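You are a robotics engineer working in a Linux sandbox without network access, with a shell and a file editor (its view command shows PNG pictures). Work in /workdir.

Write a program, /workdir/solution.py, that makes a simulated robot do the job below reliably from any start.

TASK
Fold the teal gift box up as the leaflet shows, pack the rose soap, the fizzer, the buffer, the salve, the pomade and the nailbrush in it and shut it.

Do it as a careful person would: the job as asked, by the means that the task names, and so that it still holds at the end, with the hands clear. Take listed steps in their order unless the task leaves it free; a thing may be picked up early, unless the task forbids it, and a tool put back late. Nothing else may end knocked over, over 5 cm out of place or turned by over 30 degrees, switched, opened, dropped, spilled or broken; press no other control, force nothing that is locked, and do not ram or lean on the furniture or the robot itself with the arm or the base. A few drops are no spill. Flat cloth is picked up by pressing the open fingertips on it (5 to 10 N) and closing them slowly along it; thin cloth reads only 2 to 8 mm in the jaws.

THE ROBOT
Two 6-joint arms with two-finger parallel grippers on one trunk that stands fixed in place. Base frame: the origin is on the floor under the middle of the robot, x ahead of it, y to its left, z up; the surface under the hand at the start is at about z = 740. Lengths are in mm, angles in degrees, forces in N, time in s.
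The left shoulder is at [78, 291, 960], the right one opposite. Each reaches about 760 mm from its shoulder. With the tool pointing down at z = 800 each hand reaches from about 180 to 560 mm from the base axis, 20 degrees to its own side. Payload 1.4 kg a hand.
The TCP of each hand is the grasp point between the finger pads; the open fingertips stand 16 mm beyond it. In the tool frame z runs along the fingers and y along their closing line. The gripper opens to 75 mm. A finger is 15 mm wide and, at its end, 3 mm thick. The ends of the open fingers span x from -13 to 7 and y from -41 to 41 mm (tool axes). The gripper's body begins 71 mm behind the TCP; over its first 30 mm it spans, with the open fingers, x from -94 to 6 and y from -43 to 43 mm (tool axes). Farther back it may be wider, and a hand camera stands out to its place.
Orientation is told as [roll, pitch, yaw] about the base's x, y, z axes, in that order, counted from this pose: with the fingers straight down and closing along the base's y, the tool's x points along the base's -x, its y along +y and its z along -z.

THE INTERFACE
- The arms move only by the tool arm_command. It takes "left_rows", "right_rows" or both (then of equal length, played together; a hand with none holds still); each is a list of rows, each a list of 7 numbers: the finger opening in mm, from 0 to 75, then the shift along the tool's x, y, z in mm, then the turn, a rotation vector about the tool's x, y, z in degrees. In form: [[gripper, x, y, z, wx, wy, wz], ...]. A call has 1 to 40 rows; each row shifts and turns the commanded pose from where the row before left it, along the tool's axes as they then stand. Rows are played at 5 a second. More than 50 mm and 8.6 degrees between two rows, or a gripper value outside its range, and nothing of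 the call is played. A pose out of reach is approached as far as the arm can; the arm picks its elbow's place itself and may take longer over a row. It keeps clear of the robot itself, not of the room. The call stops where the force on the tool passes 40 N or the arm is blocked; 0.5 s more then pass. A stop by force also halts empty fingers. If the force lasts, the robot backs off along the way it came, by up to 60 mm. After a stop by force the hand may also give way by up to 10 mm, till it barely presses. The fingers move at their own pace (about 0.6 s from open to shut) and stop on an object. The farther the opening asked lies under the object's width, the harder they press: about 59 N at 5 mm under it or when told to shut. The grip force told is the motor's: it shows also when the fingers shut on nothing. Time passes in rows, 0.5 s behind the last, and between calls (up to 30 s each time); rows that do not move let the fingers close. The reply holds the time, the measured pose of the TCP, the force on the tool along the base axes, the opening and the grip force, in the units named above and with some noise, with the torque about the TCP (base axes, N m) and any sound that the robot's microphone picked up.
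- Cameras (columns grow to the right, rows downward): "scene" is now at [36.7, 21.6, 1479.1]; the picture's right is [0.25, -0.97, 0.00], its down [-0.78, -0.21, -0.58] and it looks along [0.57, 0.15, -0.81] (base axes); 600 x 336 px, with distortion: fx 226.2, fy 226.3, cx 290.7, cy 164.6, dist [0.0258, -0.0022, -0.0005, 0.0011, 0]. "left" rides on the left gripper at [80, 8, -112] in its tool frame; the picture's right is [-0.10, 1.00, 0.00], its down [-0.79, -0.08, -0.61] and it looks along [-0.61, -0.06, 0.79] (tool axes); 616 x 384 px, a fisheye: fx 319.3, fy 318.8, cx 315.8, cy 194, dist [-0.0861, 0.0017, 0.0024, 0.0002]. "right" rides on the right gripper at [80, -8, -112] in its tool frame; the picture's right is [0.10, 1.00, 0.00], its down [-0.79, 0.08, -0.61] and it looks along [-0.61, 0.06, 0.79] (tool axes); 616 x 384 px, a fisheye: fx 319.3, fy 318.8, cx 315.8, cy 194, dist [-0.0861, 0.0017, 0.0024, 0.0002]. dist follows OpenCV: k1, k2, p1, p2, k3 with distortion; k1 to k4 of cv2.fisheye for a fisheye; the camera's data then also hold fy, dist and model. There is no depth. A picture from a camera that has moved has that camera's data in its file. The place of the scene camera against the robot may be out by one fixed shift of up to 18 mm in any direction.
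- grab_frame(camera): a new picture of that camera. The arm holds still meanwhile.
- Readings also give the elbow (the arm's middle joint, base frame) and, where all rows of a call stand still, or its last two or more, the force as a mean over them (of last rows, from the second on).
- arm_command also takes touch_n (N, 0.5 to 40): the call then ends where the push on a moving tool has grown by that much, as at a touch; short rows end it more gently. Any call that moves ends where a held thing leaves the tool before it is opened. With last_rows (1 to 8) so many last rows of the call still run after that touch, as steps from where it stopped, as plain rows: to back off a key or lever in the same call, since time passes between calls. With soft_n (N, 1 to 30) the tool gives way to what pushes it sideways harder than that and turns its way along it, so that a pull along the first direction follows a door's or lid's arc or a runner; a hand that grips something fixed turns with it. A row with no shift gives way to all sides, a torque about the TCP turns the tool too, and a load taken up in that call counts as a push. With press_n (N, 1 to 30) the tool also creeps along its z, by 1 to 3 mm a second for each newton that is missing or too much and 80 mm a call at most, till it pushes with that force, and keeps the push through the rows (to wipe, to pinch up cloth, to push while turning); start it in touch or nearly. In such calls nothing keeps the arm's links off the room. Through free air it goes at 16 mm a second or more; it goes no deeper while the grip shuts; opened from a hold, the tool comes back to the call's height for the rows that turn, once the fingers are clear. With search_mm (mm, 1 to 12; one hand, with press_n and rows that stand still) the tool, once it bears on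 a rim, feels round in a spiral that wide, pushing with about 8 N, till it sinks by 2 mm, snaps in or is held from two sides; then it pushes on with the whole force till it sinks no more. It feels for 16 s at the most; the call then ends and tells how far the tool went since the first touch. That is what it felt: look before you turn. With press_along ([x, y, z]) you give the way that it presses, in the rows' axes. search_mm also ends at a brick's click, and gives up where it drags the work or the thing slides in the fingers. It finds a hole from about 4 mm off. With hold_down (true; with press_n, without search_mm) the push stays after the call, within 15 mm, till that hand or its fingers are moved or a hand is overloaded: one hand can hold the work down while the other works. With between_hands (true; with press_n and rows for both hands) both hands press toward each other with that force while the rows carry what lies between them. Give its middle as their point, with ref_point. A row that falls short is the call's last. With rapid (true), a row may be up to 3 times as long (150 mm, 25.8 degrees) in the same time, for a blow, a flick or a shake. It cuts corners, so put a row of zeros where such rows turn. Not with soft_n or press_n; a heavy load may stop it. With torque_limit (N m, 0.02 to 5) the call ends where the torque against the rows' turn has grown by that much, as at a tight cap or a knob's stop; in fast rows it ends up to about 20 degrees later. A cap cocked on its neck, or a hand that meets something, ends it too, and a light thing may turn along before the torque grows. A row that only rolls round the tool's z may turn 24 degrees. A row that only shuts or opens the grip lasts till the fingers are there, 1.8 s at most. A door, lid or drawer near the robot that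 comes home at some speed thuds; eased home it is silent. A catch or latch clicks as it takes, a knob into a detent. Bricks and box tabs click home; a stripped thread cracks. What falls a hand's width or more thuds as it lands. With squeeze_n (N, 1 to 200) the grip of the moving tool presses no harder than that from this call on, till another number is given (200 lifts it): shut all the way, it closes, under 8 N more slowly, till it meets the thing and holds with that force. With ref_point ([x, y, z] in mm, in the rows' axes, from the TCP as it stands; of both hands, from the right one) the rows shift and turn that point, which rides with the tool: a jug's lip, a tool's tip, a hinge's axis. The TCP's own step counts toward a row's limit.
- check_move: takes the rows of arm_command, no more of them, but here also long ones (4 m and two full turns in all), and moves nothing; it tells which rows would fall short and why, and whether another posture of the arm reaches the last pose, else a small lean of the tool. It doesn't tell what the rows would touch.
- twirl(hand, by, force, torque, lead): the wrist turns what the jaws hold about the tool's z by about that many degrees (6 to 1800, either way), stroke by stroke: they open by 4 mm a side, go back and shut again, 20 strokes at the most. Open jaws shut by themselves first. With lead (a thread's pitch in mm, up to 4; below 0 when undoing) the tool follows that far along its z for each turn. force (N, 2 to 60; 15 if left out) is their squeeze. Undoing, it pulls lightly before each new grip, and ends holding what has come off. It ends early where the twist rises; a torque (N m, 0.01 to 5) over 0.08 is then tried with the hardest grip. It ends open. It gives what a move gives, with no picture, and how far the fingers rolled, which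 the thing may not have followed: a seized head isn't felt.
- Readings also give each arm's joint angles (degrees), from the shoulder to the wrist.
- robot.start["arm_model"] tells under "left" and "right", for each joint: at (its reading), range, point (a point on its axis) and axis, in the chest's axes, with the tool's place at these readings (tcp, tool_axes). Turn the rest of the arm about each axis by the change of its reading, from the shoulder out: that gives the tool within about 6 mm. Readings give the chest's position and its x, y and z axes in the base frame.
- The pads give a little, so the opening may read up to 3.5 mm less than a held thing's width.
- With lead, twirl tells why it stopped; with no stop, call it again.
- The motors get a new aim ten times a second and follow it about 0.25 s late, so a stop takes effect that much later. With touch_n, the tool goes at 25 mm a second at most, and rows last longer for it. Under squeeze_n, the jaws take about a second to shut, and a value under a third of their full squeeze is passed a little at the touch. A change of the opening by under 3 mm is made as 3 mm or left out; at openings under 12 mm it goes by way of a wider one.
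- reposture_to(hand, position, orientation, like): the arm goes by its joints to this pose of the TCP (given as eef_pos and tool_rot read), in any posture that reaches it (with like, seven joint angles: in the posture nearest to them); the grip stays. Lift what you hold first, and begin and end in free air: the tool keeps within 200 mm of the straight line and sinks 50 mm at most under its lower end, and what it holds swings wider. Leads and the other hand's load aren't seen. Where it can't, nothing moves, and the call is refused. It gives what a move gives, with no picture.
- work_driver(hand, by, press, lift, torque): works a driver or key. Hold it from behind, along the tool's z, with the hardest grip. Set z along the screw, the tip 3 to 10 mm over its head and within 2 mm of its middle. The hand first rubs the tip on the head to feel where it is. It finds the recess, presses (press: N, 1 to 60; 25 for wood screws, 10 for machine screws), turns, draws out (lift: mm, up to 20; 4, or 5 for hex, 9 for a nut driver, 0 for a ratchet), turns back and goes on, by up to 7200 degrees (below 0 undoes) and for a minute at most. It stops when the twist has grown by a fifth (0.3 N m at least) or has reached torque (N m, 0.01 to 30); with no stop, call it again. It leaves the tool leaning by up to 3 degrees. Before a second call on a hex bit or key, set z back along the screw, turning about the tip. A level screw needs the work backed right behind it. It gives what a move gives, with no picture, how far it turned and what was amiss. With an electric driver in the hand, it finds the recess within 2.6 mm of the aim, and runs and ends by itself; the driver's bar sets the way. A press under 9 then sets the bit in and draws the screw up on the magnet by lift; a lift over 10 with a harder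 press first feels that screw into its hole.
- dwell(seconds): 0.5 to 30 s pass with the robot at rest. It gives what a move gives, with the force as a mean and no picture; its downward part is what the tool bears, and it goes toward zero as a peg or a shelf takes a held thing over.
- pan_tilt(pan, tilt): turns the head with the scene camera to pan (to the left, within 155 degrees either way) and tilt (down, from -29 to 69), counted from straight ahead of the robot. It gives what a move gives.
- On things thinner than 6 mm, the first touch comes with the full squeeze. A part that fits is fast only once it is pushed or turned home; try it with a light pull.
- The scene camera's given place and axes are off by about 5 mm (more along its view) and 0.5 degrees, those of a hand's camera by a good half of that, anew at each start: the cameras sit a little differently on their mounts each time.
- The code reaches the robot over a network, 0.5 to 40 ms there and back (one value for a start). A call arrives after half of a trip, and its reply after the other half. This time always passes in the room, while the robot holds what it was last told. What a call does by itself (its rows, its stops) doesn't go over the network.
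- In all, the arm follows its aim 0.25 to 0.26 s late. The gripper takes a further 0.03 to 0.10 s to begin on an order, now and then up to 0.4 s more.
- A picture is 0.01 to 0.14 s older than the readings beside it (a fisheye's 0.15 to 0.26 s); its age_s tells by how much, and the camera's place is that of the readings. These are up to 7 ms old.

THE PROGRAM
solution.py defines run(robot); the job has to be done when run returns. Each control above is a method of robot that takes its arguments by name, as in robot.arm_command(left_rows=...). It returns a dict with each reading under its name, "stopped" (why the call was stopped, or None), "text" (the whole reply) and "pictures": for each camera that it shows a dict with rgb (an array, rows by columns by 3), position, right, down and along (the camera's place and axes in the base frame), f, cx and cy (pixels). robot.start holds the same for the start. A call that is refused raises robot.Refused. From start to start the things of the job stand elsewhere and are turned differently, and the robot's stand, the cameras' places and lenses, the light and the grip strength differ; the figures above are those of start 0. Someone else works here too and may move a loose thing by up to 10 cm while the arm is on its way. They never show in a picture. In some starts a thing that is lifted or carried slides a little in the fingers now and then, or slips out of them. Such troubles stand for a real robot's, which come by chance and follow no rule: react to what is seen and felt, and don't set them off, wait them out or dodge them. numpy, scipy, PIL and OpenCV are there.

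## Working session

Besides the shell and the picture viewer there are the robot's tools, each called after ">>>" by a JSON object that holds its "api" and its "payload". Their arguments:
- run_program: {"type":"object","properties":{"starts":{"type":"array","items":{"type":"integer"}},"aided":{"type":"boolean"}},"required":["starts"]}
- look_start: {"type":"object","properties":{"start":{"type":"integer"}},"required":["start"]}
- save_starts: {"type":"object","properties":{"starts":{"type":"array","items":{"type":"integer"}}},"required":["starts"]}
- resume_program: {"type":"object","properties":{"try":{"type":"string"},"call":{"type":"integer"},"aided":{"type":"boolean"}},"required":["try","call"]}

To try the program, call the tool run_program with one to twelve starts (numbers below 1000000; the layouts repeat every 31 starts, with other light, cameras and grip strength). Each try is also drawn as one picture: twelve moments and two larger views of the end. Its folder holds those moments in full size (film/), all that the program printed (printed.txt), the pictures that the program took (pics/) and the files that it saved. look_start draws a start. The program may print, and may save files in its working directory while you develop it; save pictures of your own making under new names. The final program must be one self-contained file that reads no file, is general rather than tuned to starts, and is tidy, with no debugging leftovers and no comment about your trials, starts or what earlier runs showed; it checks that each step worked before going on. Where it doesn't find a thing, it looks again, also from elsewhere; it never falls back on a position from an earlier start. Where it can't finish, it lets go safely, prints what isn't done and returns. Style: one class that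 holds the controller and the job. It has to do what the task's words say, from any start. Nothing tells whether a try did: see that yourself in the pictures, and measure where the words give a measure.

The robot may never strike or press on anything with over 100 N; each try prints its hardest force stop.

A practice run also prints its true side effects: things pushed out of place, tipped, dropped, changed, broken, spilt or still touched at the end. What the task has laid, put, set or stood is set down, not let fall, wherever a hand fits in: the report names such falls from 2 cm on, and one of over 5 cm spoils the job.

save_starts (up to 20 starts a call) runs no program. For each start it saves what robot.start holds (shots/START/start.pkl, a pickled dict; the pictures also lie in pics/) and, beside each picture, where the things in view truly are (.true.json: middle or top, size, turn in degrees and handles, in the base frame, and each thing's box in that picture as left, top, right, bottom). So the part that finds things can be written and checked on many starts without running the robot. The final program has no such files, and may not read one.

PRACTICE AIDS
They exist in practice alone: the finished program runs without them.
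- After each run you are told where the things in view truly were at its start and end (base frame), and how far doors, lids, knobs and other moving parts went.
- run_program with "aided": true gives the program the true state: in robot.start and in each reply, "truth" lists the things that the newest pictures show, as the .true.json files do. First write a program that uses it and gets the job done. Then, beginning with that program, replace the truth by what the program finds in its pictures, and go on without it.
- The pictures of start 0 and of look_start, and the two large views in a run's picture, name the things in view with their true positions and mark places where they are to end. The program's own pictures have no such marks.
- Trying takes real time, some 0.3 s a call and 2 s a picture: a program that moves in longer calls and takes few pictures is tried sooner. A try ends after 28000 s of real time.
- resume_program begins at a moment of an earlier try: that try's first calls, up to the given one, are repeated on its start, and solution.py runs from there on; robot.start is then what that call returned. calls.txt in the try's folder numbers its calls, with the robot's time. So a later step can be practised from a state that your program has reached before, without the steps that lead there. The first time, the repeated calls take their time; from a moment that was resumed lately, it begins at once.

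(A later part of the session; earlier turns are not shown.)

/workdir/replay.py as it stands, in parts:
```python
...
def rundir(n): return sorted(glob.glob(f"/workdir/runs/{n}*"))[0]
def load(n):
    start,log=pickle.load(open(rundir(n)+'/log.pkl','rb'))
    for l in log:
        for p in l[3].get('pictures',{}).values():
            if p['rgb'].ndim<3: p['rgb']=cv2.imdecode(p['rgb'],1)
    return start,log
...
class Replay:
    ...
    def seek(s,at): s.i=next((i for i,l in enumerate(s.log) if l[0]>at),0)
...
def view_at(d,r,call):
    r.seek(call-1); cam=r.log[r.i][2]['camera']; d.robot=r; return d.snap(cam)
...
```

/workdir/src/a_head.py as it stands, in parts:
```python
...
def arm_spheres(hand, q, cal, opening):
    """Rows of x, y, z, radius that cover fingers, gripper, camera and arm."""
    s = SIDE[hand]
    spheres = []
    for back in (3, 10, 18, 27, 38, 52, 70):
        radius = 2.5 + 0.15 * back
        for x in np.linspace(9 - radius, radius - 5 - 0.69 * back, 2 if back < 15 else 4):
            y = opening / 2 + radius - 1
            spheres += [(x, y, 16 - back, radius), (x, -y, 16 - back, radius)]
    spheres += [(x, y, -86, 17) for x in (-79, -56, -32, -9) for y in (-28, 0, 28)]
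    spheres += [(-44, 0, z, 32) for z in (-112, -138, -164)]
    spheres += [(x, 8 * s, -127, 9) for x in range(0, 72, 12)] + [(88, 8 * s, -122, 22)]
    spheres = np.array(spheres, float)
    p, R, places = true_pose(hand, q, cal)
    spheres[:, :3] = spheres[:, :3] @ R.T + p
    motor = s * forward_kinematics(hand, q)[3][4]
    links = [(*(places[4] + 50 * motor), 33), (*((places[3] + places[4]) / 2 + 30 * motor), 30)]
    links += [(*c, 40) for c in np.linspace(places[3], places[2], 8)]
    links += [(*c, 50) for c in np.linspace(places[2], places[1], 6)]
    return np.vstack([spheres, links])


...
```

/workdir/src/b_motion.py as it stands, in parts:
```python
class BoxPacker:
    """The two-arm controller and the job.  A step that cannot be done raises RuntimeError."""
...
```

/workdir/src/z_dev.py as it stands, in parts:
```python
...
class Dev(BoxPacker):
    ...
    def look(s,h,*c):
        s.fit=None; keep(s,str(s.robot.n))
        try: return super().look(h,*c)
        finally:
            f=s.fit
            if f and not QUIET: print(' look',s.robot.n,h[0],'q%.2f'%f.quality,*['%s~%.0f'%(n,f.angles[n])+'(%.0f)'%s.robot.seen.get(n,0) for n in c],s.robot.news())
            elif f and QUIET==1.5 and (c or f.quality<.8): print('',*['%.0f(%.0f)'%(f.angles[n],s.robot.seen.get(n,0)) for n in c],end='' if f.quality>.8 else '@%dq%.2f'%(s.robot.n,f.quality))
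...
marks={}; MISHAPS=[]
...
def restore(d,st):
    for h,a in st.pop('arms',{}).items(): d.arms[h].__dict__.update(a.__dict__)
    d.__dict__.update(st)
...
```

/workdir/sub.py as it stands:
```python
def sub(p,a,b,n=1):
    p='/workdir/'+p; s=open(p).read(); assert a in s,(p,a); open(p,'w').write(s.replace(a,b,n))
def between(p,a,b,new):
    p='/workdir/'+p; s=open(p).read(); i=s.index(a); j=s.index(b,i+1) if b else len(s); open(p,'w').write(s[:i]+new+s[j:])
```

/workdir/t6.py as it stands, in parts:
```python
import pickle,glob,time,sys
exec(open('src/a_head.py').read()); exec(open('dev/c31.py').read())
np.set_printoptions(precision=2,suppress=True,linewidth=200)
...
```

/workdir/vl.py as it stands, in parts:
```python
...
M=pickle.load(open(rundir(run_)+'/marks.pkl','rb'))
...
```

View /workdir/runs/087_start33/film.png

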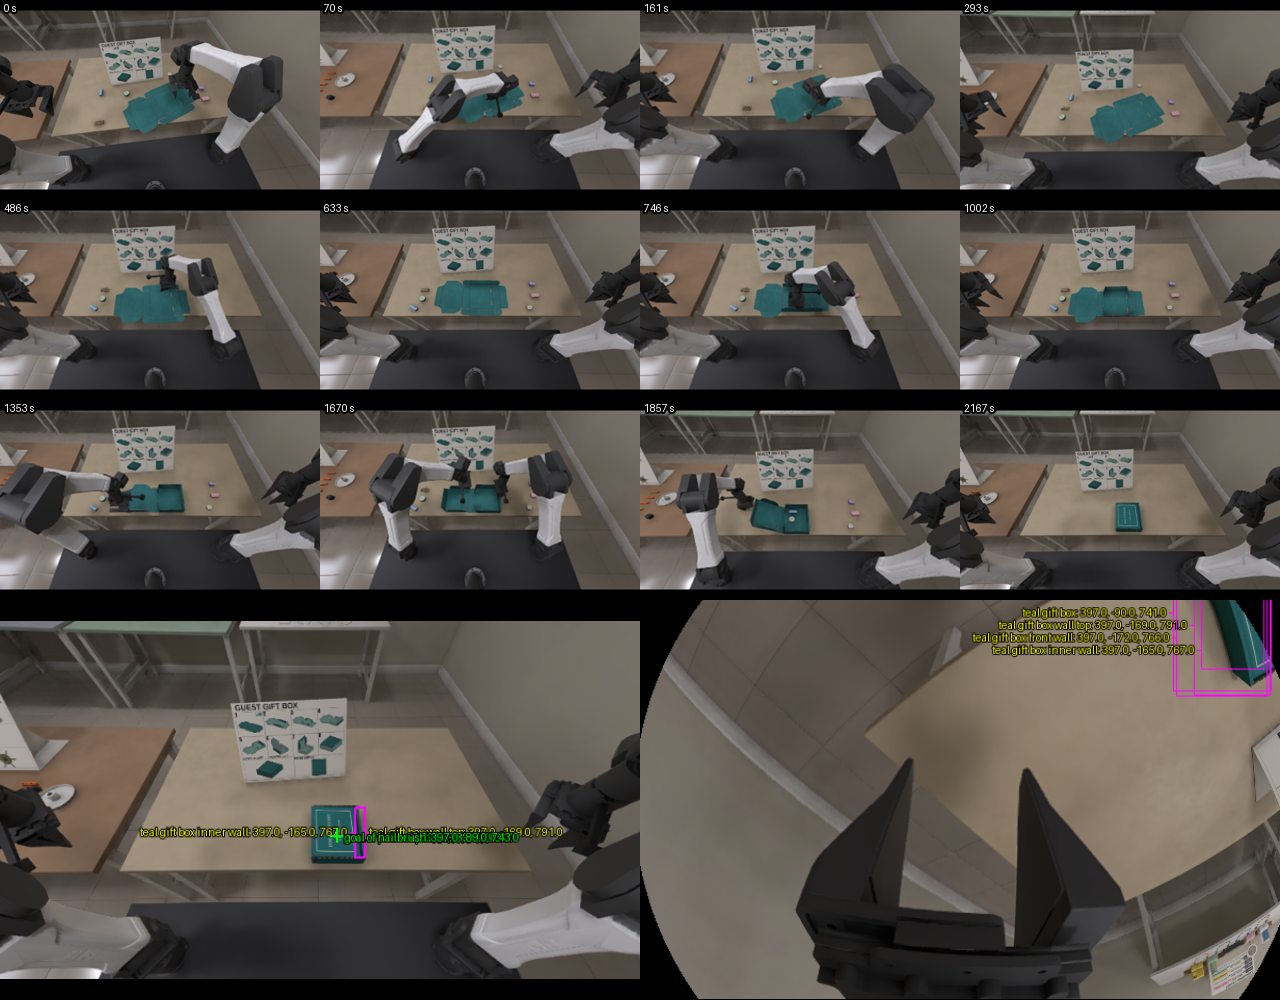

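```bash
cd /workdir && for s in 6 21; do echo "#### $s"; sed -n '/== shut/,$p' runs/087_start$s/trace.txt | cut -c1-170 | grep -v release | head -$([ $s = 6 ] && echo 20 || echo 50); done
```

```text
#### 6
== shut 1125 . 1126 take_tray r at 2 -76 98 e 2 2 5 F -0 1 -3 g45/45 f0 
 look 1128 r q0.97 
 . 1129 take_tray r at 0 -78 24 e 1 0 6 F -0 1 -6 g45/45 f0 
 . 1130 take_tray r at -0 -78 24 e -0 0 6 F -0 1 -9 g45/45 f0 
 . 1131 take_tray r at 0 -78 24 e 0 1 6 F -0 1 -11 g45/45 f0 
 . 1132 take_tray r at 0 -78 23 e 0 0 5 F -0 1 -14 g45/45 f0 
 . 1133 grip r at -2 -80 5 e -1 -2 -13 F -0 0 -6 g9/0 f28 inner wall=108 rim=73
 . 1134 take_tray r at 8 -81 15 e 8 -3 -3 F 1 1 -0 g9/0 f28 box=400,-84,y0,t3
 look 1136 r q0.87 
 . 1137 leave_tray r at -1 -80 8 e 8 -3 -3 F 1 1 0 g9/0 f28 
 . 1138 grip r at -2 -79 7 e 7 -2 -4 F 1 0 1 g30/30 f0 box=399,-86,y0,t0 front wall=89 inner wall=100 rim=63
 . 1139 leave_tray r at -10 -81 87 e -1 -5 5 F 0 0 1 g30/30 f0 box=396,-88,y-2,t0 inner wall=68 rim=43 front wall=56 near front ear=83 far front ear=83 near wall=83 far w
 . 1141 square_rim r at -1 -79 81 e -1 -1 1 F -0 1 -5 g0/0 f0 
 look 1143 r q0.56 
Could not shut: the box is not where it was

 MISHAP 1143 the box is not where it was [('shut', 1608), ('square_rim', 1426), ('look', 2003), ('look', 994)]
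 F395,-112/-1@1151q0.84 . 1152 take_tray r at 0 -77 88 e 0 1 3 F -0 1 -6 g45/45 f0 
 look 1154 r q0.69 
 . 1155 take_tray r at 3 -69 43 e 3 9 25 F -0 0 -17 g45/45 f0 rim=46 inner wall=74 front wall=65 near front ear=94 far front ear=92 near wall=90 far wall=90
#### 21
== shut 1081 . 1082 take_tray r at 3 -77 94 e 3 1 1 F -0 0 -2 g45/45 f0 
 look 1084 r q0.99 
 . 1085 take_tray r at -0 -79 24 e -0 -1 6 F -0 0 -6 g45/45 f0 
 . 1086 take_tray r at -0 -78 24 e -0 0 6 F 0 1 -9 g45/45 f0 
 . 1087 take_tray r at -0 -78 24 e -0 0 6 F 0 1 -12 g45/45 f0 
 . 1088 take_tray r at -1 -78 23 e -1 0 5 F 0 1 -14 g45/45 f0 
 . 1089 grip r at -2 -80 4 e -2 -2 -14 F -0 -0 -4 g9/0 f34 box=370,-2,y0,t0 inner wall=105
 . 1090 take_tray r at 2 -80 10 e 2 -2 -8 F 1 0 3 g9/0 f33 box=388,-79,y0,t2
 look 1092 r q1.00 
 . 1093 leave_tray r at -2 -78 6 e 2 -2 -8 F 1 0 3 g9/0 f33 
 . 1094 grip r at 1 -78 9 e 5 -2 -5 F 0 0 2 g30/30 f0 box=388,-79,y0,t0 rim=73
 . 1095 leave_tray r at -7 -81 85 e -3 -5 -0 F 1 0 3 g30/30 f0 
 . 1097 square_rim r at -2 -79 79 e -2 -1 -1 F 0 0 -3 g0/0 f0 
 look 1099 r q0.99 
 . 1100 square_rim r at -1 -78 60 e -1 -0 0 F -0 0 -4 g0/0 f0 
 . 1101 square_rim r at -1 -77 59 e -1 0 -1 F -0 1 -3 g0/0 f0 
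 . 1102 square_rim r at 0 -77 59 e 0 1 -1 F 0 0 -1 g0/0 f0 
 . 1103 square_rim r at -2 -78 60 e -2 -1 -0 F 0 -0 1 g0/0 f0 
 . 1104 square_rim r at -1 -78 55 e -1 -0 5 F 0 1 -10 g0/0 f0 
 . 1105 square_rim r at -1 -78 55 e -1 -0 5 F 0 1 -20 g0/0 f0 
 . 1106 square_rim r at -2 -77 54 e -2 0 4 F 0 0 -26 g0/0 f0 rim=80 inner wall=99
 . 1107 square_rim r at -5 -79 50 e -5 -1 0 F -0 0 -30 g0/0 f0 rim=84 inner wall=96
 . 1108 square_rim r at -6 -78 49 e -6 -0 -1 F -0 -0 -32 g0/0 f0 rim=89 inner wall=92 near wall=89
 . 1109 square_rim r at -0 -78 81 e -0 -0 1 F 0 -1 3 g0/0 f0 
 . 1110 bring_lid_over r at -2 -84 85 e -2 -1 -3 F -0 -1 1 g0/0 f0 
 look 1112 r q0.96 back wall~33(32) lid~-4(-0) 
 . 1113 bring_lid_over r at -2 -79 59 e -2 -0 -1 F -0 1 -1 g0/0 f0 
 . 1114 bring_lid_over r at -3 -80 59 e -3 -1 -1 F 0 -0 1 g0/0 f0 
 . 1115 bring_lid_over r at 2 -80 60 e 2 -1 -0 F 0 0 1 g0/0 f0 
 . 1116 bring_lid_over r at -1 -78 60 e -1 1 -0 F 0 1 0 g0/0 f0 
 . 1117 bring_lid_over r at -3 -79 53 e -3 0 1 F 0 1 -5 g0/0 f0 
 . 1118 bring_lid_over r at -4 -78 53 e -4 1 1 F 0 3 -19 g0/0 f0 
 . 1119 bring_lid_over l at -2 304 103 e -1 -0 -1 F 0 -1 -0 g7/0 f0 
 . 1120 bring_lid_over l at -1 250 78 e -1 1 -1 F 1 -2 -0 g0/0 f0 
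 . 1122 bring_lid_over l at 1 -11 143 e 1 7 44 F 2 -13 -16 g0/0 f0 lid=41 box=389,-80,y0,t4
 . 1123 bring_lid_over r at -5 -77 52 e -5 2 0 F 0 1 -1 g0/0 f0 box=391,-112,y-2,t0
 . 1124 bring_lid_over r at -2 -119 126 e -2 1 1 F -0 -0 0 g0/0 f0 
 look 1126 r q0.65 lid~41(41) 
Could not shut: the lid does not come over

 MISHAP 1126 the lid does not come over [('shut', 1609), ('bring_lid_over', 1552)]
 F395,-101/-2@1140q0.53Could not shut: the box cannot be found

 MISHAP 1140 the box cannot be found [('find_box', 2010), ('find_box', 979)]
 F395,-101/-2@1154q0.52Could not shut: the box cannot be found

 MISHAP 1154 the box cannot be found [('find_box', 2010), ('find_box', 979)]
 F395,-101/-2@1168q0.52Could not shut: the box cannot be found

 MISHAP 1168 the box cannot be found [('find_box', 2010), ('find_box', 979)]
```

```bash
cd /workdir && for s in 33 59 6 21; do echo "#### $s"; grep -o "^== [a-z_]* [0-9]*" runs/087_start$s/trace.txt | tr '\n' ' '; echo; sed -n '/== near_wing/,$p' runs/087_start$s/trace.txt | grep -n "rim=" | sed 's/ at .* g/ g/; s/box=[^ ]*//; s/inner wall=[0-9]*//' | cut -c1-70 | head -12; done
```

```text
#### 33
== calibrate 0 == clear_table 91 == far_wall 208 == near_wall 315 == ears 405 == inner 497 == front 548 == near_wing 617 == far_wing 703 == flap 801 == back_wall 844 == pack 892 == shut 1067 == end 1141 
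11: . 630 grip r g30/30 f0  rim=79
66: . 878 raise_back_wall r g9/0 f25  rim=78
88: . 903 grip r g30/30 f0 rim=75
225: . 1080 grip r g30/30 f0 rim=72
233: . 1090 square_rim r g0/0 f0 rim=76 
234: . 1091 square_rim r g0/0 f0 rim=79 
235: . 1092 square_rim r g0/0 f0 rim=86 
236: . 1093 square_rim r g0/0 f0 rim=89  near wall=89
237: . 1094 square_rim r g0/0 f0 rim=88
#### 59
== calibrate 0 == clear_table 89 == far_wall 223 == near_wall 343 == ears 436 == inner 546 == front 614 == near_wing 693 == far_wing 785 == flap 871 == back_wall 902 == pack 947 == shut 1123 
10: . 705 grip l g30/30 f0  rim=80
27: . 797 grip l g30/30 f0 rim=78
71: . 944 grip l g30/30 f0 rim=76
215: . 1132 take_tray l g9/0 f27   rim=74
228: . 1148 square_rim l g0/0 f0 rim=78 
229: . 1149 square_rim l g0/0 f0 rim=83 
230: . 1150 square_rim l g0/0 f0 rim=88 
290: . 1218 square_rim l g0/0 f41 rim=90 
321: . 1252 press_lid r g0/0 f0  rim=89 flap=28 back wall=90
347: . 1283 square_rim l g0/0 f46 rim=90
375: . 1317 grip l g30/30 f0 rim=87
385: . 1329 square_rim l g0/0 f0 rim=89
#### 6
== calibrate 0 == clear_table 90 == far_wall 220 == near_wall 335 == ears 429 == inner 540 == front 613 == near_wing 691 == far_wing 777 == flap 863 == back_wall 894 == pack 942 == shut 1125 
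11: . 704 grip r g30/30 f0 rim=78
27: . 788 grip r g30/30 f0 rim=77
74: . 939 grip r g30/30 f0 rim=74
228: . 1133 grip r g9/0 f28  rim=73
232: . 1138 grip r g30/30 f0  front wall=89  rim=63
233: . 1139 leave_tray r g30/30 f0   rim=43 front wall=56 near front e
245: . 1155 take_tray r g45/45 f0 rim=46  front wall=65 near front ear
249: . 1159 grip r g29/0 f21 rim=28  front wall=68 near front ear=88 f
250: . 1160 take_tray r g29/0 f22  rim=23 front wall=71 near front ear
257: . 1165 release r g13/0 f2  rim=42  near front ear=88 far front ea
#### 21
== calibrate 0 == clear_table 89 == far_wall 200 == near_wall 321 == ears 407 == inner 504 == front 572 == near_wing 654 == far_wing 734 == flap 812 == back_wall 853 == pack 896 == shut 1081 
11: . 667 grip r g30/30 f0 rim=80
60: . 891 raise_back_wall l g0/0 f0  rim=78
62: . 893 grip r g30/30 f0 rim=77
73: . 907 grip r g30/30 f0 rim=75
209: . 1094 grip r g30/30 f0  rim=73
219: . 1106 square_rim r g0/0 f0 rim=80 
220: . 1107 square_rim r g0/0 f0 rim=84 
221: . 1108 square_rim r g0/0 f0 rim=89  near wall=89
```

```bash
cd /workdir && tail -1 runs/087_start21/trace.txt | cut -c1-500; for s in 33 59 6 21; do echo "#### $s"; sed -n '/== near_wing/,/== back_wall/p' runs/087_start$s/trace.txt | grep "look" | grep "~" | sed 's/.*look//; s/box=.*//' | cut -c1-40 | tr '\n' ';'; echo; done; ls runs/087_start21/pics | tail -30 | tr '\n' ' '; cat vl.py tc.py mx.py | head -50
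```

```text
last {'box': array([ 391., -112.,   -2.,    0.]), 'far wall': 89, 'far front ear': 91, 'far back ear': 92, 'near wall': 89, 'near front ear': 90, 'near back ear': 92, 'inner wall': 92, 'rim': 89, 'front wall': 89, 'near wing': 92, 'far wing': 74, 'flap': 59, 'lid': 32, 'back wall': 88}
#### 33
 635 l q1.00 near wing~-1(0) ; 645 l q1.00 near wing~9(10) ; 659 l q1.00 near wing~31(30) near wing=; 672 l q1.00 near wing~60(60) ; 687 l q0.98 near wing~84(84) near wing=; 703 l q1.00 near wing~90(90) near wing=; 706 l q1.00 far wing~-1(0) ; 716 l q1.00 far wing~-1(0) ; 725 l q1.00 far wing~-1(0) ; 734 l q1.00 far wing~-1(0) ; 744 l q1.00 far wing~2(4) ; 756 l q1.00 far wing~31(29) ; 768 l q1.00 far wing~66(66) ; 784 l q0.97 far wing~89(88) far wing=88; 801 l q1.00 far wing~91(91) far wing=91; 817 l q0.99 flap~-1(0) ; 829 l q0.99 flap~28(28) ; 844 l q0.99 flap~55(54) ;
#### 59
 710 r q1.00 near wing~0(0) ; 723 r q1.00 near wing~26(0) ; 736 r q1.00 near wing~39(0) ; 752 r q1.00 near wing~65(0) ; 768 r q1.00 near wing~85(0) ; 785 r q1.00 near wing~90(0) ; 802 r q0.97 far wing~-1(90) ; 812 r q0.99 far wing~8(90) ; 825 r q0.99 far wing~34(90) ; 837 r q0.99 far wing~66(90) ; 854 r q0.96 far wing~87(90) near wing=8; 871 r q0.98 far wing~93(90) near wing=9; 874 r q0.94 flap~-0(0) ; 887 r q0.94 flap~29(28) ; 902 r q0.94 flap~53(52) ;
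#### 6
 709 l q0.77 near wing~-2(0) ; 721 l q0.78 near wing~23(21) near wing=; 733 l q0.78 near wing~41(39) ; 747 l q0.76 near wing~67(66) near wing=; 762 l q0.74 near wing~87(87) ; 777 l q0.75 near wing~91(91) near wing=; 793 l q0.90 far wing~-3(0) ; 804 l q0.91 far wing~12(11) ; 816 l q0.91 far wing~37(36) far wing=36; 831 l q0.89 far wing~68(68) far wing=68; 847 l q0.87 far wing~88(88) ; 863 l q0.70 far wing~91(92) far wing=92; 866 l q0.98 flap~-0(0) ; 878 l q0.99 flap~26(26) ; 894 l q0.99 flap~55(54) ;
#### 21
 672 l q0.82 near wing~-2(0) ; 684 l q0.82 near wing~27(25) ; 701 l q0.81 near wing~66(66) ; 717 l q0.82 near wing~88(88) ; 734 l q0.88 near wing~91(92) ; 739 l q0.87 far wing~-3(0) ; 751 l q0.88 far wing~29(28) ; 765 l q0.86 far wing~48(48) ; 780 l q0.86 far wing~71(70) far wing=70; 796 l q0.85 far wing~89(89) far wing=89; 812 l q0.70 far wing~93(93) far wing=93; 815 l q0.99 flap~-0(0) ; 827 l q0.98 flap~28(27) ; 839 l q0.93 flap~44(44) ; 853 l q0.97 flap~60(59) ;
910_right.json 910_right.png 916_right.json 916_right.png 920_left.json 920_left.png 924_left.json 924_left.png 927_left.json 927_left.png 931_left.json 931_left.png 935_left.json 935_left.png 950_right.json 950_right.png 954_right.json 954_right.png 960_right.json 960_right.png 967_scene.json 967_scene.png 970_left.json 970_left.png 982_left.json 982_left.png 990_left.json 990_left.png 993_left.json 993_left.png """vl.py run call[,call..] [scale]: redo looks offline and draw them"""
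from replay import *
run_=sys.argv[1]; ims=[]
M=pickle.load(open(rundir(run_)+'/marks.pkl','rb'))
for c in sys.argv[2].split(','):
    c,*ch=c.split(':'); c=int(c); ch=[x.replace('_',' ') for x in ch]
    r=Replay(run_); d=BoxPacker(r); st=pickle.loads(M[str(c-2)]); st.pop('n'); restore(d,st)
    v=view_at(d,r,c); r.seek(c-1)
    try: d.look(v.camera,*ch)
    except RuntimeError as e: print(e)
    print(c,'q%.2f'%d.fit.quality,{k:round(a) for k,a in d.fit.angles.items() if abs(a)>2})
    ims.append(draw(v,d.fit.box,d.fit.angles,sc=float(sys.argv[3]) if len(sys.argv)>3 else 1.2))
tile(ims,min(2,len(ims)))
"""tc.py run:mark hand from to names: tip in box frame, force reading, opening and truth per call"""
exec(open('/workdir/replay.py').read()); np.set_printoptions(precision=0)
d=state(sys.argv[1]); h=sys.argv[2]; lo,hi=map(int,sys.argv[3:5]); names=sys.argv[5].split(','); B=np.linalg.inv(d.arms[h].box if d.arms[h].box is not None else d.box)
for n,k,a,o in d.robot.log:
    if lo<=n<=hi and k!='grab_frame':
        d.reading=o; p,R=d.pose(h); z=B[:3,:3]@R[:,2]
        T={t['name'].replace('teal gift box ','').replace('teal gift ',''):t for t in o.get('truth',[])}
        row=[(T[m]['now'] if 'now' in T[m] else '%g,%g,%g/%g/%g'%(*T[m]['centre'],T[m].get('yaw'),T[m].get('tilt'))) if m in T else '-' for m in names]
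        print(n,''.join(x[0]+str(len(v)) for x,v in a.items() if 'rows' in x),place(B,p).round(),np.degrees(np.arctan2(z[:2],-z[2])).round(),'F',(B[:3,:3]@o[h+'_force']).round(),'g%.0f/%s f%.0f'%(o[h+'_opening'],'%.0f'%a[h+'_rows'][-1][0] if h+'_rows' in a else '',o[h+'_finger_force']),*row)
"""mx.py run name[,name]: history of a crease's true angle (call:value at turning points)"""
import sys,pickle,glob
for run in sys.argv[1].split(','):
  for d in sorted(glob.glob(f'/workdir/runs/{run}*')):
    st,log=pickle.load(open(d+'/log.pkl','rb'))
    for name in sys.argv[2].split(','):
        v=[(n,t['now']) for n,k,a,o in log for t in o.get('truth',[]) if t['name']=='teal gift box '+name]
        if not v: continue
        out=[v[0]]; way=0
        for n,x in v[1:]:
            dlt=x-out[-1][1]
            if dlt*way>0: out[-1]=(n,x)
            elif abs(dlt)>6: out.append((n,x)); way=1 if dlt>0 else -1
        print(d[14:],name,' '.join('%d:%.0f'%o for o in out[:int(sys.argv[3]) if len(sys.argv)>3 else 99]))
```

```bash
cd /workdir && cat mont.py | head -20; ls runs/087_start21/pics/11*png | tr '\n' ' '; python3 tc.py 087_start21:1110 left 1118 1124 "lid,back wall,right lid wing,left lid wing,right side,right back ear,left back ear,box"
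```

```text
import sys,cv2,numpy as np
# usage: mont.py out cols scale rot files...
out,cols,sc,rot=sys.argv[1],int(sys.argv[2]),float(sys.argv[3]),int(sys.argv[4])
ims=[]
for f in sys.argv[5:]:
    i=cv2.imread(f)
    if rot and 'scene' not in f and 'film' not in f: i=i[::-1,::-1].copy()
    i=cv2.resize(i,None,fx=sc,fy=sc,interpolation=cv2.INTER_CUBIC if sc>1 else cv2.INTER_AREA)
    cv2.putText(i,f.split('/')[-1][:-4],(3,14),0,.5,(0,255,255),1); ims.append(i)
H=max(i.shape[0] for i in ims);W=max(i.shape[1] for i in ims)
rows=(len(ims)+cols-1)//cols
o=np.zeros((rows*H,cols*W,3),np.uint8)
for k,i in enumerate(ims): o[k//cols*H:k//cols*H+i.shape[0],k%cols*W:k%cols*W+i.shape[1]]=i
cv2.imwrite(out,o)
runs/087_start21/pics/1104_right.png runs/087_start21/pics/1113_right.png runs/087_start21/pics/1116_right.png runs/087_start21/pics/111_scene.png runs/087_start21/pics/1128_right.png runs/087_start21/pics/1136_right.png runs/087_start21/pics/1141_right.png runs/087_start21/pics/114_scene.png runs/087_start21/pics/1150_right.png runs/087_start21/pics/1157_right.png runs/087_start21/pics/1170_right.png runs/087_start21/pics/117_right.png runs/087_start21/pics/1184_right.png runs/087_start21/pics/1192_scene.png runs/087_start21/pics/1195_scene.png runs/087_start21/pics/1198_scene.png 1118 r7 [-104.  496.  253.] [5. 2.] F [2. 2. 2.] g74/ f0 - - - - 89.2 - 91.1 388,-79,741/0/0
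1119 l20 [ 17. 227. 101.] [  0. -68.] F [0. 1. 1.] g7/0 f0 -1.1 - - - - - - 388,-79,741/0/0
1120 l5 [ 18. 173.  77.] [ -0. -68.] F [ 4.  3. -2.] g0/0 f0 -1.1 - - 91.4 - - - 388,-79,741/0/0
1121 l40 [ 21.  18. 173.] [ -0. -62.] F [-1.  3.  0.] g0/0 f0 5.7 - 74.4 - - - - 388,-79,741/0/0
1122 l31 [ 21. -88. 142.] [ -2. -39.] F [-4. 14. 16.] g0/0 f0 41.4 - 74.4 - - - - 389,-80,748/0/4
1123 r5 [  24. -105.  134.] [ -0. -40.] F [-1.  4.  9.] g0/ f2 41.2 - 74.4 - - - - 391,-112,741/-2/0
1124 r13 [  24. -105.  133.] [ -0. -40.] F [-3.  5. 10.] g0/ f2 41.3 - 74.7 91.4 - - - 391,-112,741/-2/0
```

```bash
cd /workdir && python3 - <<'EOF'
import pickle
for s in (21,33,6,59):
  st,log=pickle.load(open(f'runs/087_start{s}/log.pkl','rb'))
  for name in ('right lid wing','left lid wing','lid flap'):
    v=[(n,t['now']) for n,k,a,o in log for t in o.get('truth',[]) if t['name']=='teal gift box '+name and n>800]
    out=[v[0]]; prev=v[0]
    for n,x in v:
        if abs(x-out[-1][1])>2.5: out+= [prev,(n,x)] if prev!=out[-1] else [(n,x)]
        prev=(n,x)
    print(s,name,' '.join('%d:%.0f'%o for o in out[-12:]))
EOF
sed -n '/== back_wall/,/== shut/p' runs/087_start21/trace.txt | grep -n "far wing" | cut -c1-200
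```

```text
21 right lid wing 803:104 804:109 805:118 806:125 807:146 808:166 809:166 810:93 848:93 849:88 850:81 851:74
21 left lid wing 801:92
21 lid flap 835:79 836:92 837:44 842:44 843:70 844:84 845:93 846:99 847:104 849:105 850:108 851:59
33 right lid wing 801:91
33 left lid wing 801:90
33 lid flap 840:54 1119:56 1120:64 1121:70 1122:80 1123:85 1124:88 1125:88 1126:91 1127:94 1128:100 1129:86
6 right lid wing 844:167 845:88 852:89 853:94 854:100 855:109 856:113 857:122 858:148 859:162 860:163 861:92
6 left lid wing 801:91
6 lid flap 874:47 875:60 876:26 882:28 883:32 884:46 885:68 886:90 887:89 888:95 889:105 890:54
59 right lid wing 1174:90 1232:87 1239:87 1297:90 1303:90 1347:85 1401:85 1402:96 1403:96 1404:94 1405:92 1407:90
59 left lid wing 869:93 1228:92 1229:99 1230:94 1293:92 1294:90 1344:90 1345:86 1401:85 1402:94 1406:93 1419:90
59 lid flap 1407:-14 1408:-42 1409:-50 1410:-56 1411:-59 1412:-60 1413:-49 1414:-27 1415:-29 1416:-33 1418:-34 1419:-16
```

```bash
cd /workdir && python3 vl.py 087_start6 863:far_wing,762:near_wing 1.0
```

```text
Traceback (most recent call last):
  File "/workdir/vl.py", line 11, in <module>
    print(c,'q%.2f'%d.fit.quality,{k:round(a) for k,a in d.fit.angles.items() if abs(a)>2})
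                    ^^^^^
AttributeError: 'BoxPacker' object has no attribute 'fit'
```

View /workdir/v/a.png

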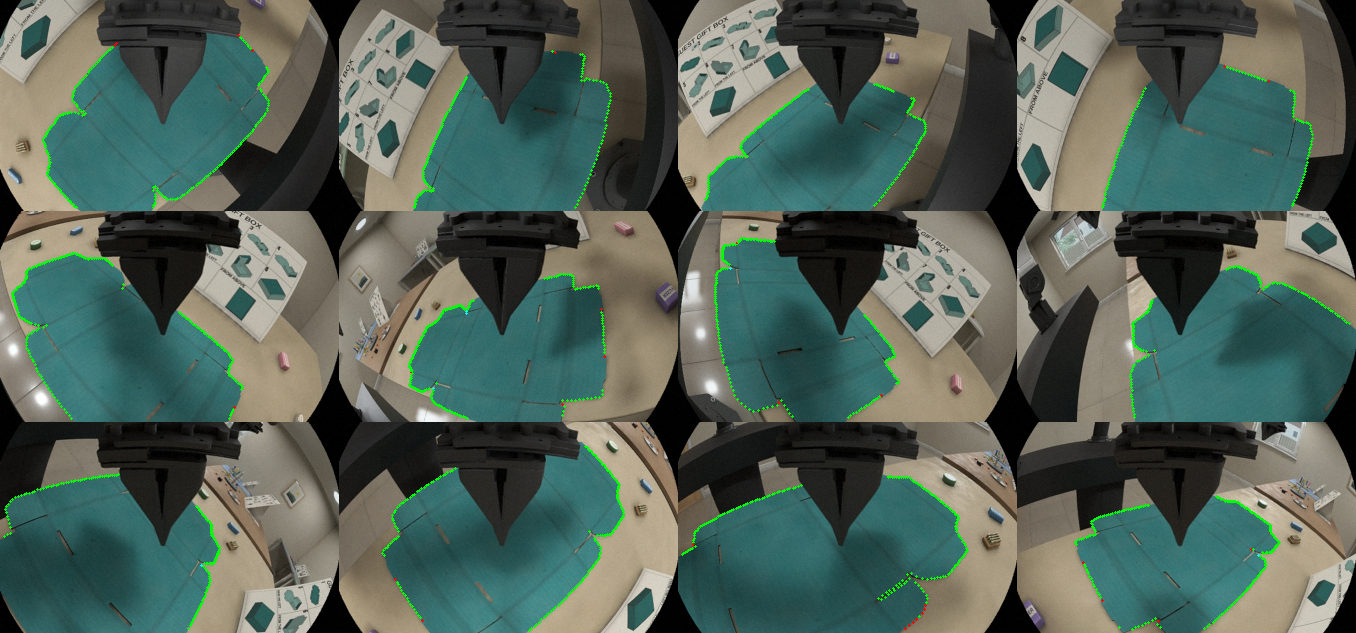

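```bash
cd /workdir && cat >> replay.py <<'EOF'
_sc=BoxPacker.scan_creases
def _scan(s,*a):
    s.fit=_sc(*a); return s.fit
BoxPacker.scan_creases=_scan
EOF
python3 vl.py 087_start6 863:far_wing,762:near_wing 1.0
```

```text
863 q0.70 {'front wall': 90, 'rim': 90, 'inner wall': 90, 'near wall': 90, 'near front ear': 90, 'near back ear': 74, 'near wing': 92, 'far wall': 89, 'far front ear': 90, 'far back ear': 81, 'far wing': 91}
762 q0.75 {'front wall': 90, 'rim': 90, 'inner wall': 90, 'near wall': 90, 'near front ear': 90, 'near back ear': 73, 'near wing': 87, 'far wall': 90, 'far front ear': 90, 'far back ear': 77}
```

View /workdir/v/a.png

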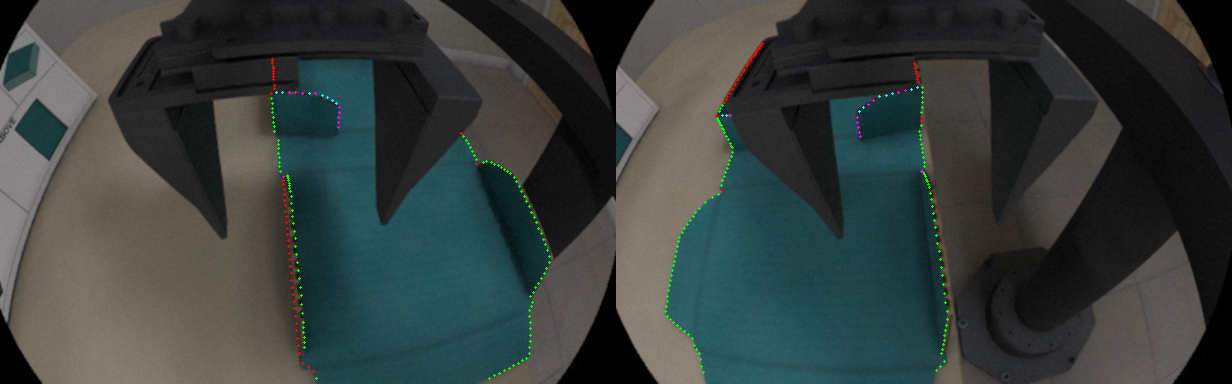

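```bash
cd /workdir && python3 - <<'EOF'
from sub import *
sub('src/a_head.py','''    spheres += [(x, y, -86, 17)''','''    spheres += [(0, y * (opening / 2 + 18), -70, 8) for y in np.linspace(-1, 1, 11)]
    spheres += [(x, y, -86, 17)''')
EOF
python3 vl.py 087_start6 863:far_wing,762:near_wing,1136 1.0 | cut -c1-20; python3 vl.py 087_start21 812:far_wing,701:near_wing 1.0 | cut -c1-20; grep -n "EY\|EX" src/[b-g]*.py | grep "move(\|add_line(" ; for s in 33 59 6 21; do grep -o "look [0-9]* . q0\.[0-8][0-9] [a-z ]*" runs/087_start$s/trace.txt | grep -v wing | sed 's/look//' | tr '\n' ';' | cut -c1-700; echo; done
```

```text
863 q0.76 {'front wa
762 q0.93 {'front wa
1136 q0.91 {'front w
812 q0.77 {'front wa
src/e_tray.py:282:            self.add_line(back, push=-force * EY, step=0.5)
src/e_tray.py:288:        self.add_line(back, push=0 * EY, step=1.5)
 447 r q0.79 far front ear; 460 r q0.70 near front ear; 468 r q0.89 ; 482 l q0.89 near back ear; 492 l q0.75 near back ear; 504 r q0.88 ; 601 l q0.71 ; 866 l q0.89 far back ear; 1003 r q0.84 ;

 325 l q0.79 far wall; 343 l q0.80 far wall; 387 l q0.88 near wall; 398 l q0.84 near wall; 409 l q0.83 near wall; 421 l q0.83 near wall; 436 l q0.81 near wall; 462 l q0.89 box; 492 l q0.81 far front ear; 505 l q0.65 near front ear; 530 r q0.80 near back ear; 541 r q0.77 near back ear; 553 l q0.87 ; 570 l q0.88 box; 663 r q0.77 ; 1198 l q0.87 lid; 1222 l q0.80 back wall; 1263 l q0.88 lid; 1287 l q0.80 back wall; 1310 l q0.71 ; 1335 l q0.82 back wall; 1349 l q0.68 lid; 1400 l q0.87 lid; 1425 l q0.31 lid; 1437 l q0.43 lid; 1449 l q0.43 lid;

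 486 r q0.80 far front ear; 508 r q0.85 ; 547 r q0.88 ; 564 r q0.89 box; 595 r q0.89 inner wall; 676 l q0.85 ; 916 l q0.86 far back ear; 1136 r q0.87 ; 1143 r q0.56 ; 1154 r q0.69 ; 1162 r q0.48 ;

 450 r q0.83 far front ear; 471 r q0.87 ; 488 l q0.85 near back ear; 499 l q0.76 near back ear; 511 r q0.86 ; 528 r q0.86 box; 627 l q0.79 ; 870 l q0.88 far back ear; 1126 r q0.65 lid;
Traceback (most recent call last):
  File "/workdir/vl.py", line 7, in <module>
    r=Replay(run_); d=BoxPacker(r); st=pickle.loads(M[str(c-2)]); st.pop('n'); restore(d,st)
                                                    ~^^^^^^^^^^
KeyError: '699'
```

```bash
cd /workdir && for s in 33 59 6 21; do echo "#### $s"; sed -n '/== far_wall/,/== front/p' runs/087_start$s/trace.txt | grep -o "== [a-z_]*\|~[-0-9]*([-0-9]*)\| F[0-9]*,[-0-9]*/[-0-9]*[@0-9q.]*" | tr '\n' ' ' | sed 's/==/\n/g'; echo; done
```

```text
#### 33

 far_wall  F443,-151/22  F379,-43/4 ~1(0) ~1(0) ~9(9) ~33(34) ~61(62) ~73(73) ~79(80) 
 near_wall  F361,-42/1  F423,-40/-1  F404,-40/0 ~-1(0) ~22(22) ~56(57) ~76(76) 
 ears  F411,-40/1  F373,-7/1 ~-2(-2) ~81(81) ~-1(-2) ~77(77) ~-2(-2) ~77(77) ~-1(-2) ~77(77) 
 inner  F370,-7/1  F384,-11/-1 ~-3(0) ~21(24) ~57(57) 
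 front 
#### 59

 far_wall  F505,-19/21  F376,34/6  F382,41/2 ~1(0) ~10(0) ~31(0) ~59(0) ~75(0) ~76(0) ~81(0) 
 near_wall  F379,30/5  F452,40/3  F440,40/0 ~-1(80) ~15(80) ~31(80) ~53(80) ~75(80) 
 ears  F433,39/1@441q0.83  F364,5/-1  F380,11/-0 ~-4(-0) ~76(-0) ~4(76) ~77(76) ~-3(-0) ~76(-0) ~-0(76) ~81(76) 
 inner  F375,6/-0  F423,10/1  F404,9/-0 ~-3(0) ~25(25) ~57(57) 
 front 
#### 6

 far_wall  F512,-11/39  F415,-27/18  F394,-46/2 ~1(0) ~9(10) ~32(33) ~57(58) ~75(76) ~81(82) 
 near_wall  F394,-45/2  F457,-39/0  F436,-41/-0 ~-1(0) ~19(18) ~31(33) ~50(52) ~72(72) 
 ears  F433,-40/-1@436q0.85  F364,-4/0  F383,-12/0 ~-7(-6) ~76(76) ~-0(-0) ~76(76) ~-6(-6) ~76(76) ~-0(-0) ~75(76) 
 inner  F371,-14/0  F422,-9/-1@560q0.85  F403,-10/1@577q0.83 ~-3(0) ~22(26) ~57(57) 
 front 
#### 21

 far_wall  F430,-59/13  F381,-34/6  F381,-38/4 ~1(0) ~7(7) ~32(32) ~57(57) ~75(76) ~79(79) 
 near_wall  F374,-30/2  F424,-42/0  F404,-38/0 ~-1(0) ~22(22) ~55(56) ~74(74) 
 ears  F401,-37/2@414q0.84  F372,-3/1 ~-1(-1) ~76(76) ~0(1) ~76(76) ~-1(-1) ~76(76) ~1(1) ~76(76) 
 inner  F364,-0/1  F390,-15/-0  F376,-8/1 ~-3(0) ~22(25) ~58(56) 
 front 
```

```bash
cd /workdir && python3 vl.py 087_start59 505:near_front_ear,663 1.0 | cut -c1-250; cp v/a.png v/b.png; python3 vl.py 087_start33 460:near_front_ear,601 1.0 | cut -c1-250; python3 mont.py v/c.png 1 1 0 v/b.png v/a.png
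```

```text
Traceback (most recent call last):
  File "/workdir/vl.py", line 7, in <module>
    r=Replay(run_); d=BoxPacker(r); st=pickle.loads(M[str(c-2)]); st.pop('n'); restore(d,st)
                                                    ~^^^^^^^^^^
KeyError: '503'
Traceback (most recent call last):
  File "/workdir/vl.py", line 7, in <module>
    r=Replay(run_); d=BoxPacker(r); st=pickle.loads(M[str(c-2)]); st.pop('n'); restore(d,st)
                                                    ~^^^^^^^^^^
KeyError: '458'
```

View /workdir/v/c.png

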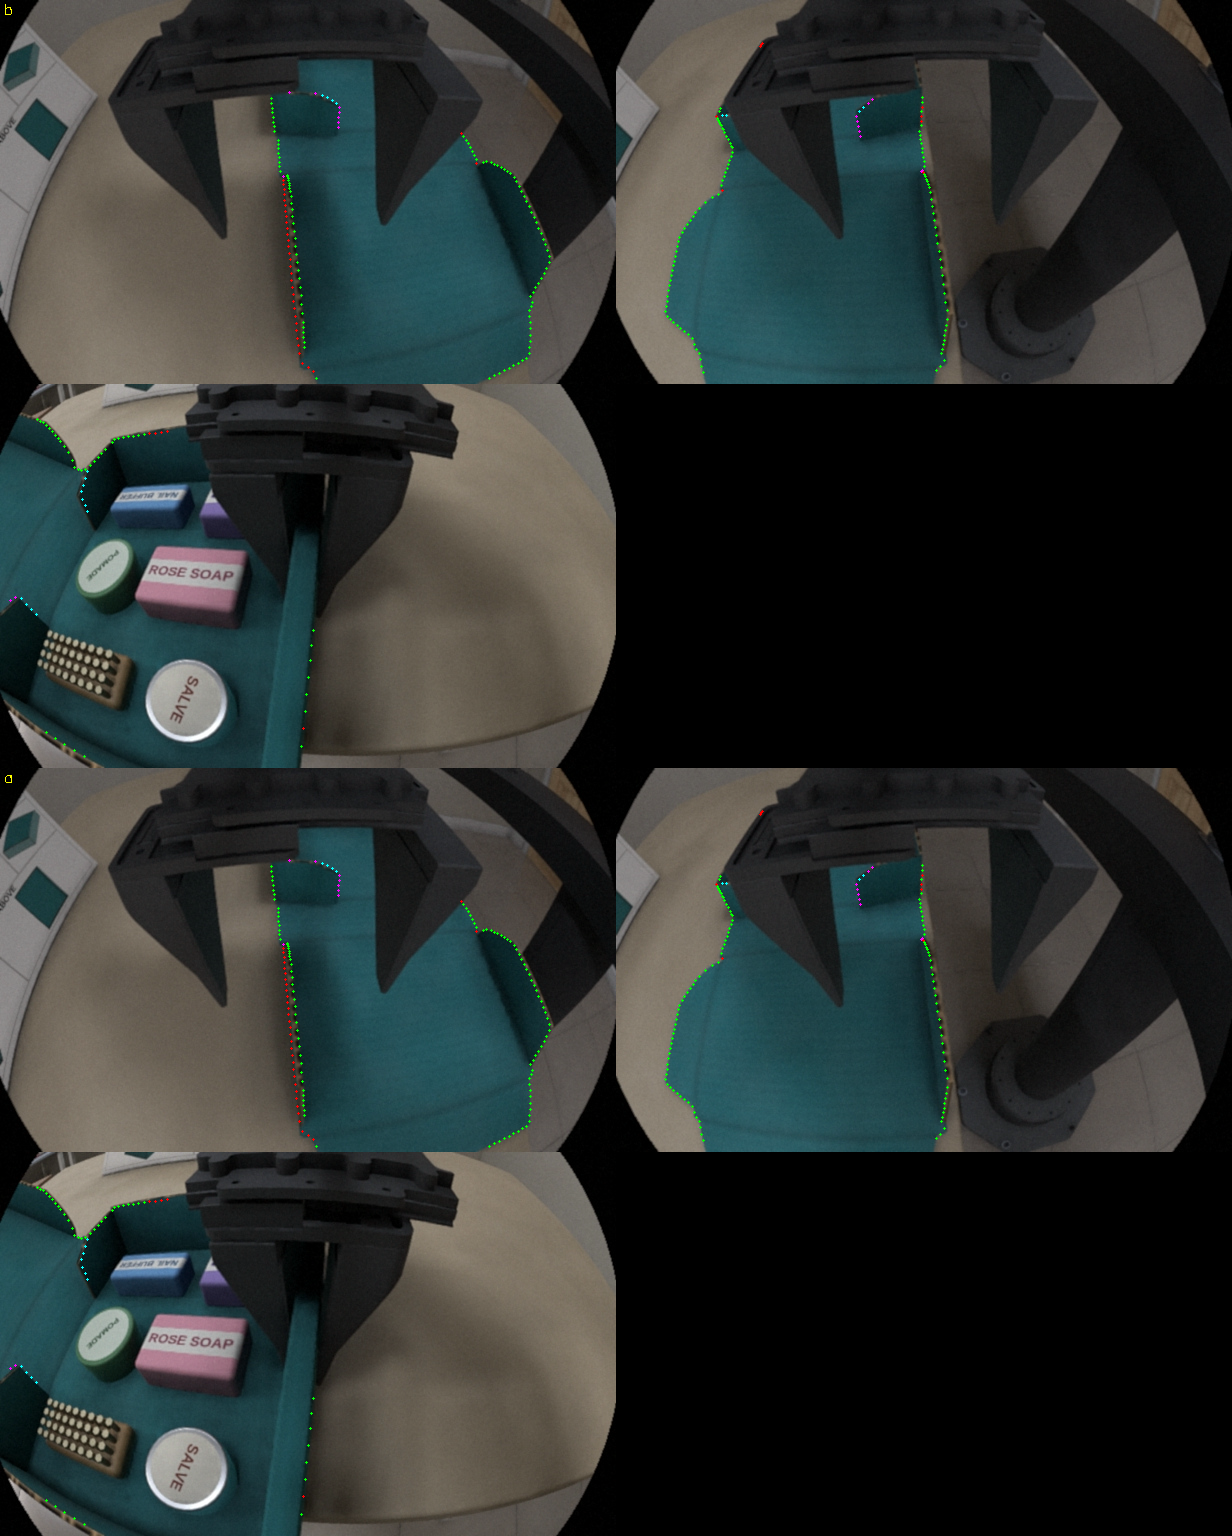

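```bash
cd /workdir && sed -i 's/pickle.loads(M\[str(c-2)\])/pickle.loads(M.get(str(c-2)) or M[str(c-4)])/; s/^    v=view_at(d,r,c)/    d.feel_command=lambda h:0; v=view_at(d,r,c)/' vl.py && cat > al.py <<'EOF'
"""al.py run [qmax]: redo the looks of a run offline; print the poor ones"""
from replay import *
import re as _re
run_=sys.argv[1]; lim=float((sys.argv+[.82])[2]); M=pickle.load(open(rundir(run_)+'/marks.pkl','rb')); r=Replay(run_)
for c,q,rest in _re.findall(r'look (\d+) . q(\d\.\d\d)(.*)',open(rundir(run_)+'/trace.txt').read()):
    if float(q)>=lim: continue
    c=int(c); ch=[x.strip() for x in _re.findall(r'([a-z ]+)~',rest)]
    d=BoxPacker(r); st=pickle.loads(M.get(str(c-2)) or M[str(c-4)]); st.pop('n'); restore(d,st); d.feel_command=lambda h:0
    v=view_at(d,r,c); r.seek(c-1)
    with suppress(RuntimeError): d.look(v.camera,*ch)
    print(c,q,'>%.2f'%d.fit.quality,*['%s %.0f'%(n,d.fit.angles[n]) for n in ch],end='; ')
print()
EOF
for s in 33 59 21; do python3 al.py 087_start$s .81; done
```

```text
447 0.79 >0.79 far front ear 81; 460 0.70 >0.70 near front ear 77; 492 0.75 >0.74 near back ear 77; 601 0.71 >0.67; 
325 0.79 >0.99 far wall 76; 343 0.80 >0.99 far wall 81; 505 0.65 >0.66 near front ear 77; 530 0.80 >0.97 near back ear -0; 541 0.77 >0.76 near back ear 81; 663 0.77 >0.77; 1222 0.80 >0.80 back wall 50 lid 49; 1287 0.80 >0.80 back wall 52 lid 48; 1310 0.71 >0.68; 1349 0.68 >0.46 lid 85; 1425 0.31 >0.33 lid 87; 1437 0.43 >0.43 lid 105; 1449 0.43 >0.53 lid 93; 
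499 0.76 >0.77 near back ear 76; 627 0.79 >0.79; 812 0.70 >0.77 far wing 93; 1126 0.65 >0.64 lid 41; 
```

```bash
cd /workdir && python3 vl.py 087_start33 460:near_front_ear,601 1.1 | cut -c1-250
```

```text
460 q0.70 {'near wall': 76, 'near front ear': 77, 'far wall': 79, 'far front ear': 81}
601 q0.67 {'front wall': 93, 'rim': 58, 'inner wall': 127, 'near wall': 88, 'near front ear': 89, 'near back ear': 75, 'far wall': 89, 'far front ear': 89, 'far back ear': 76}
```

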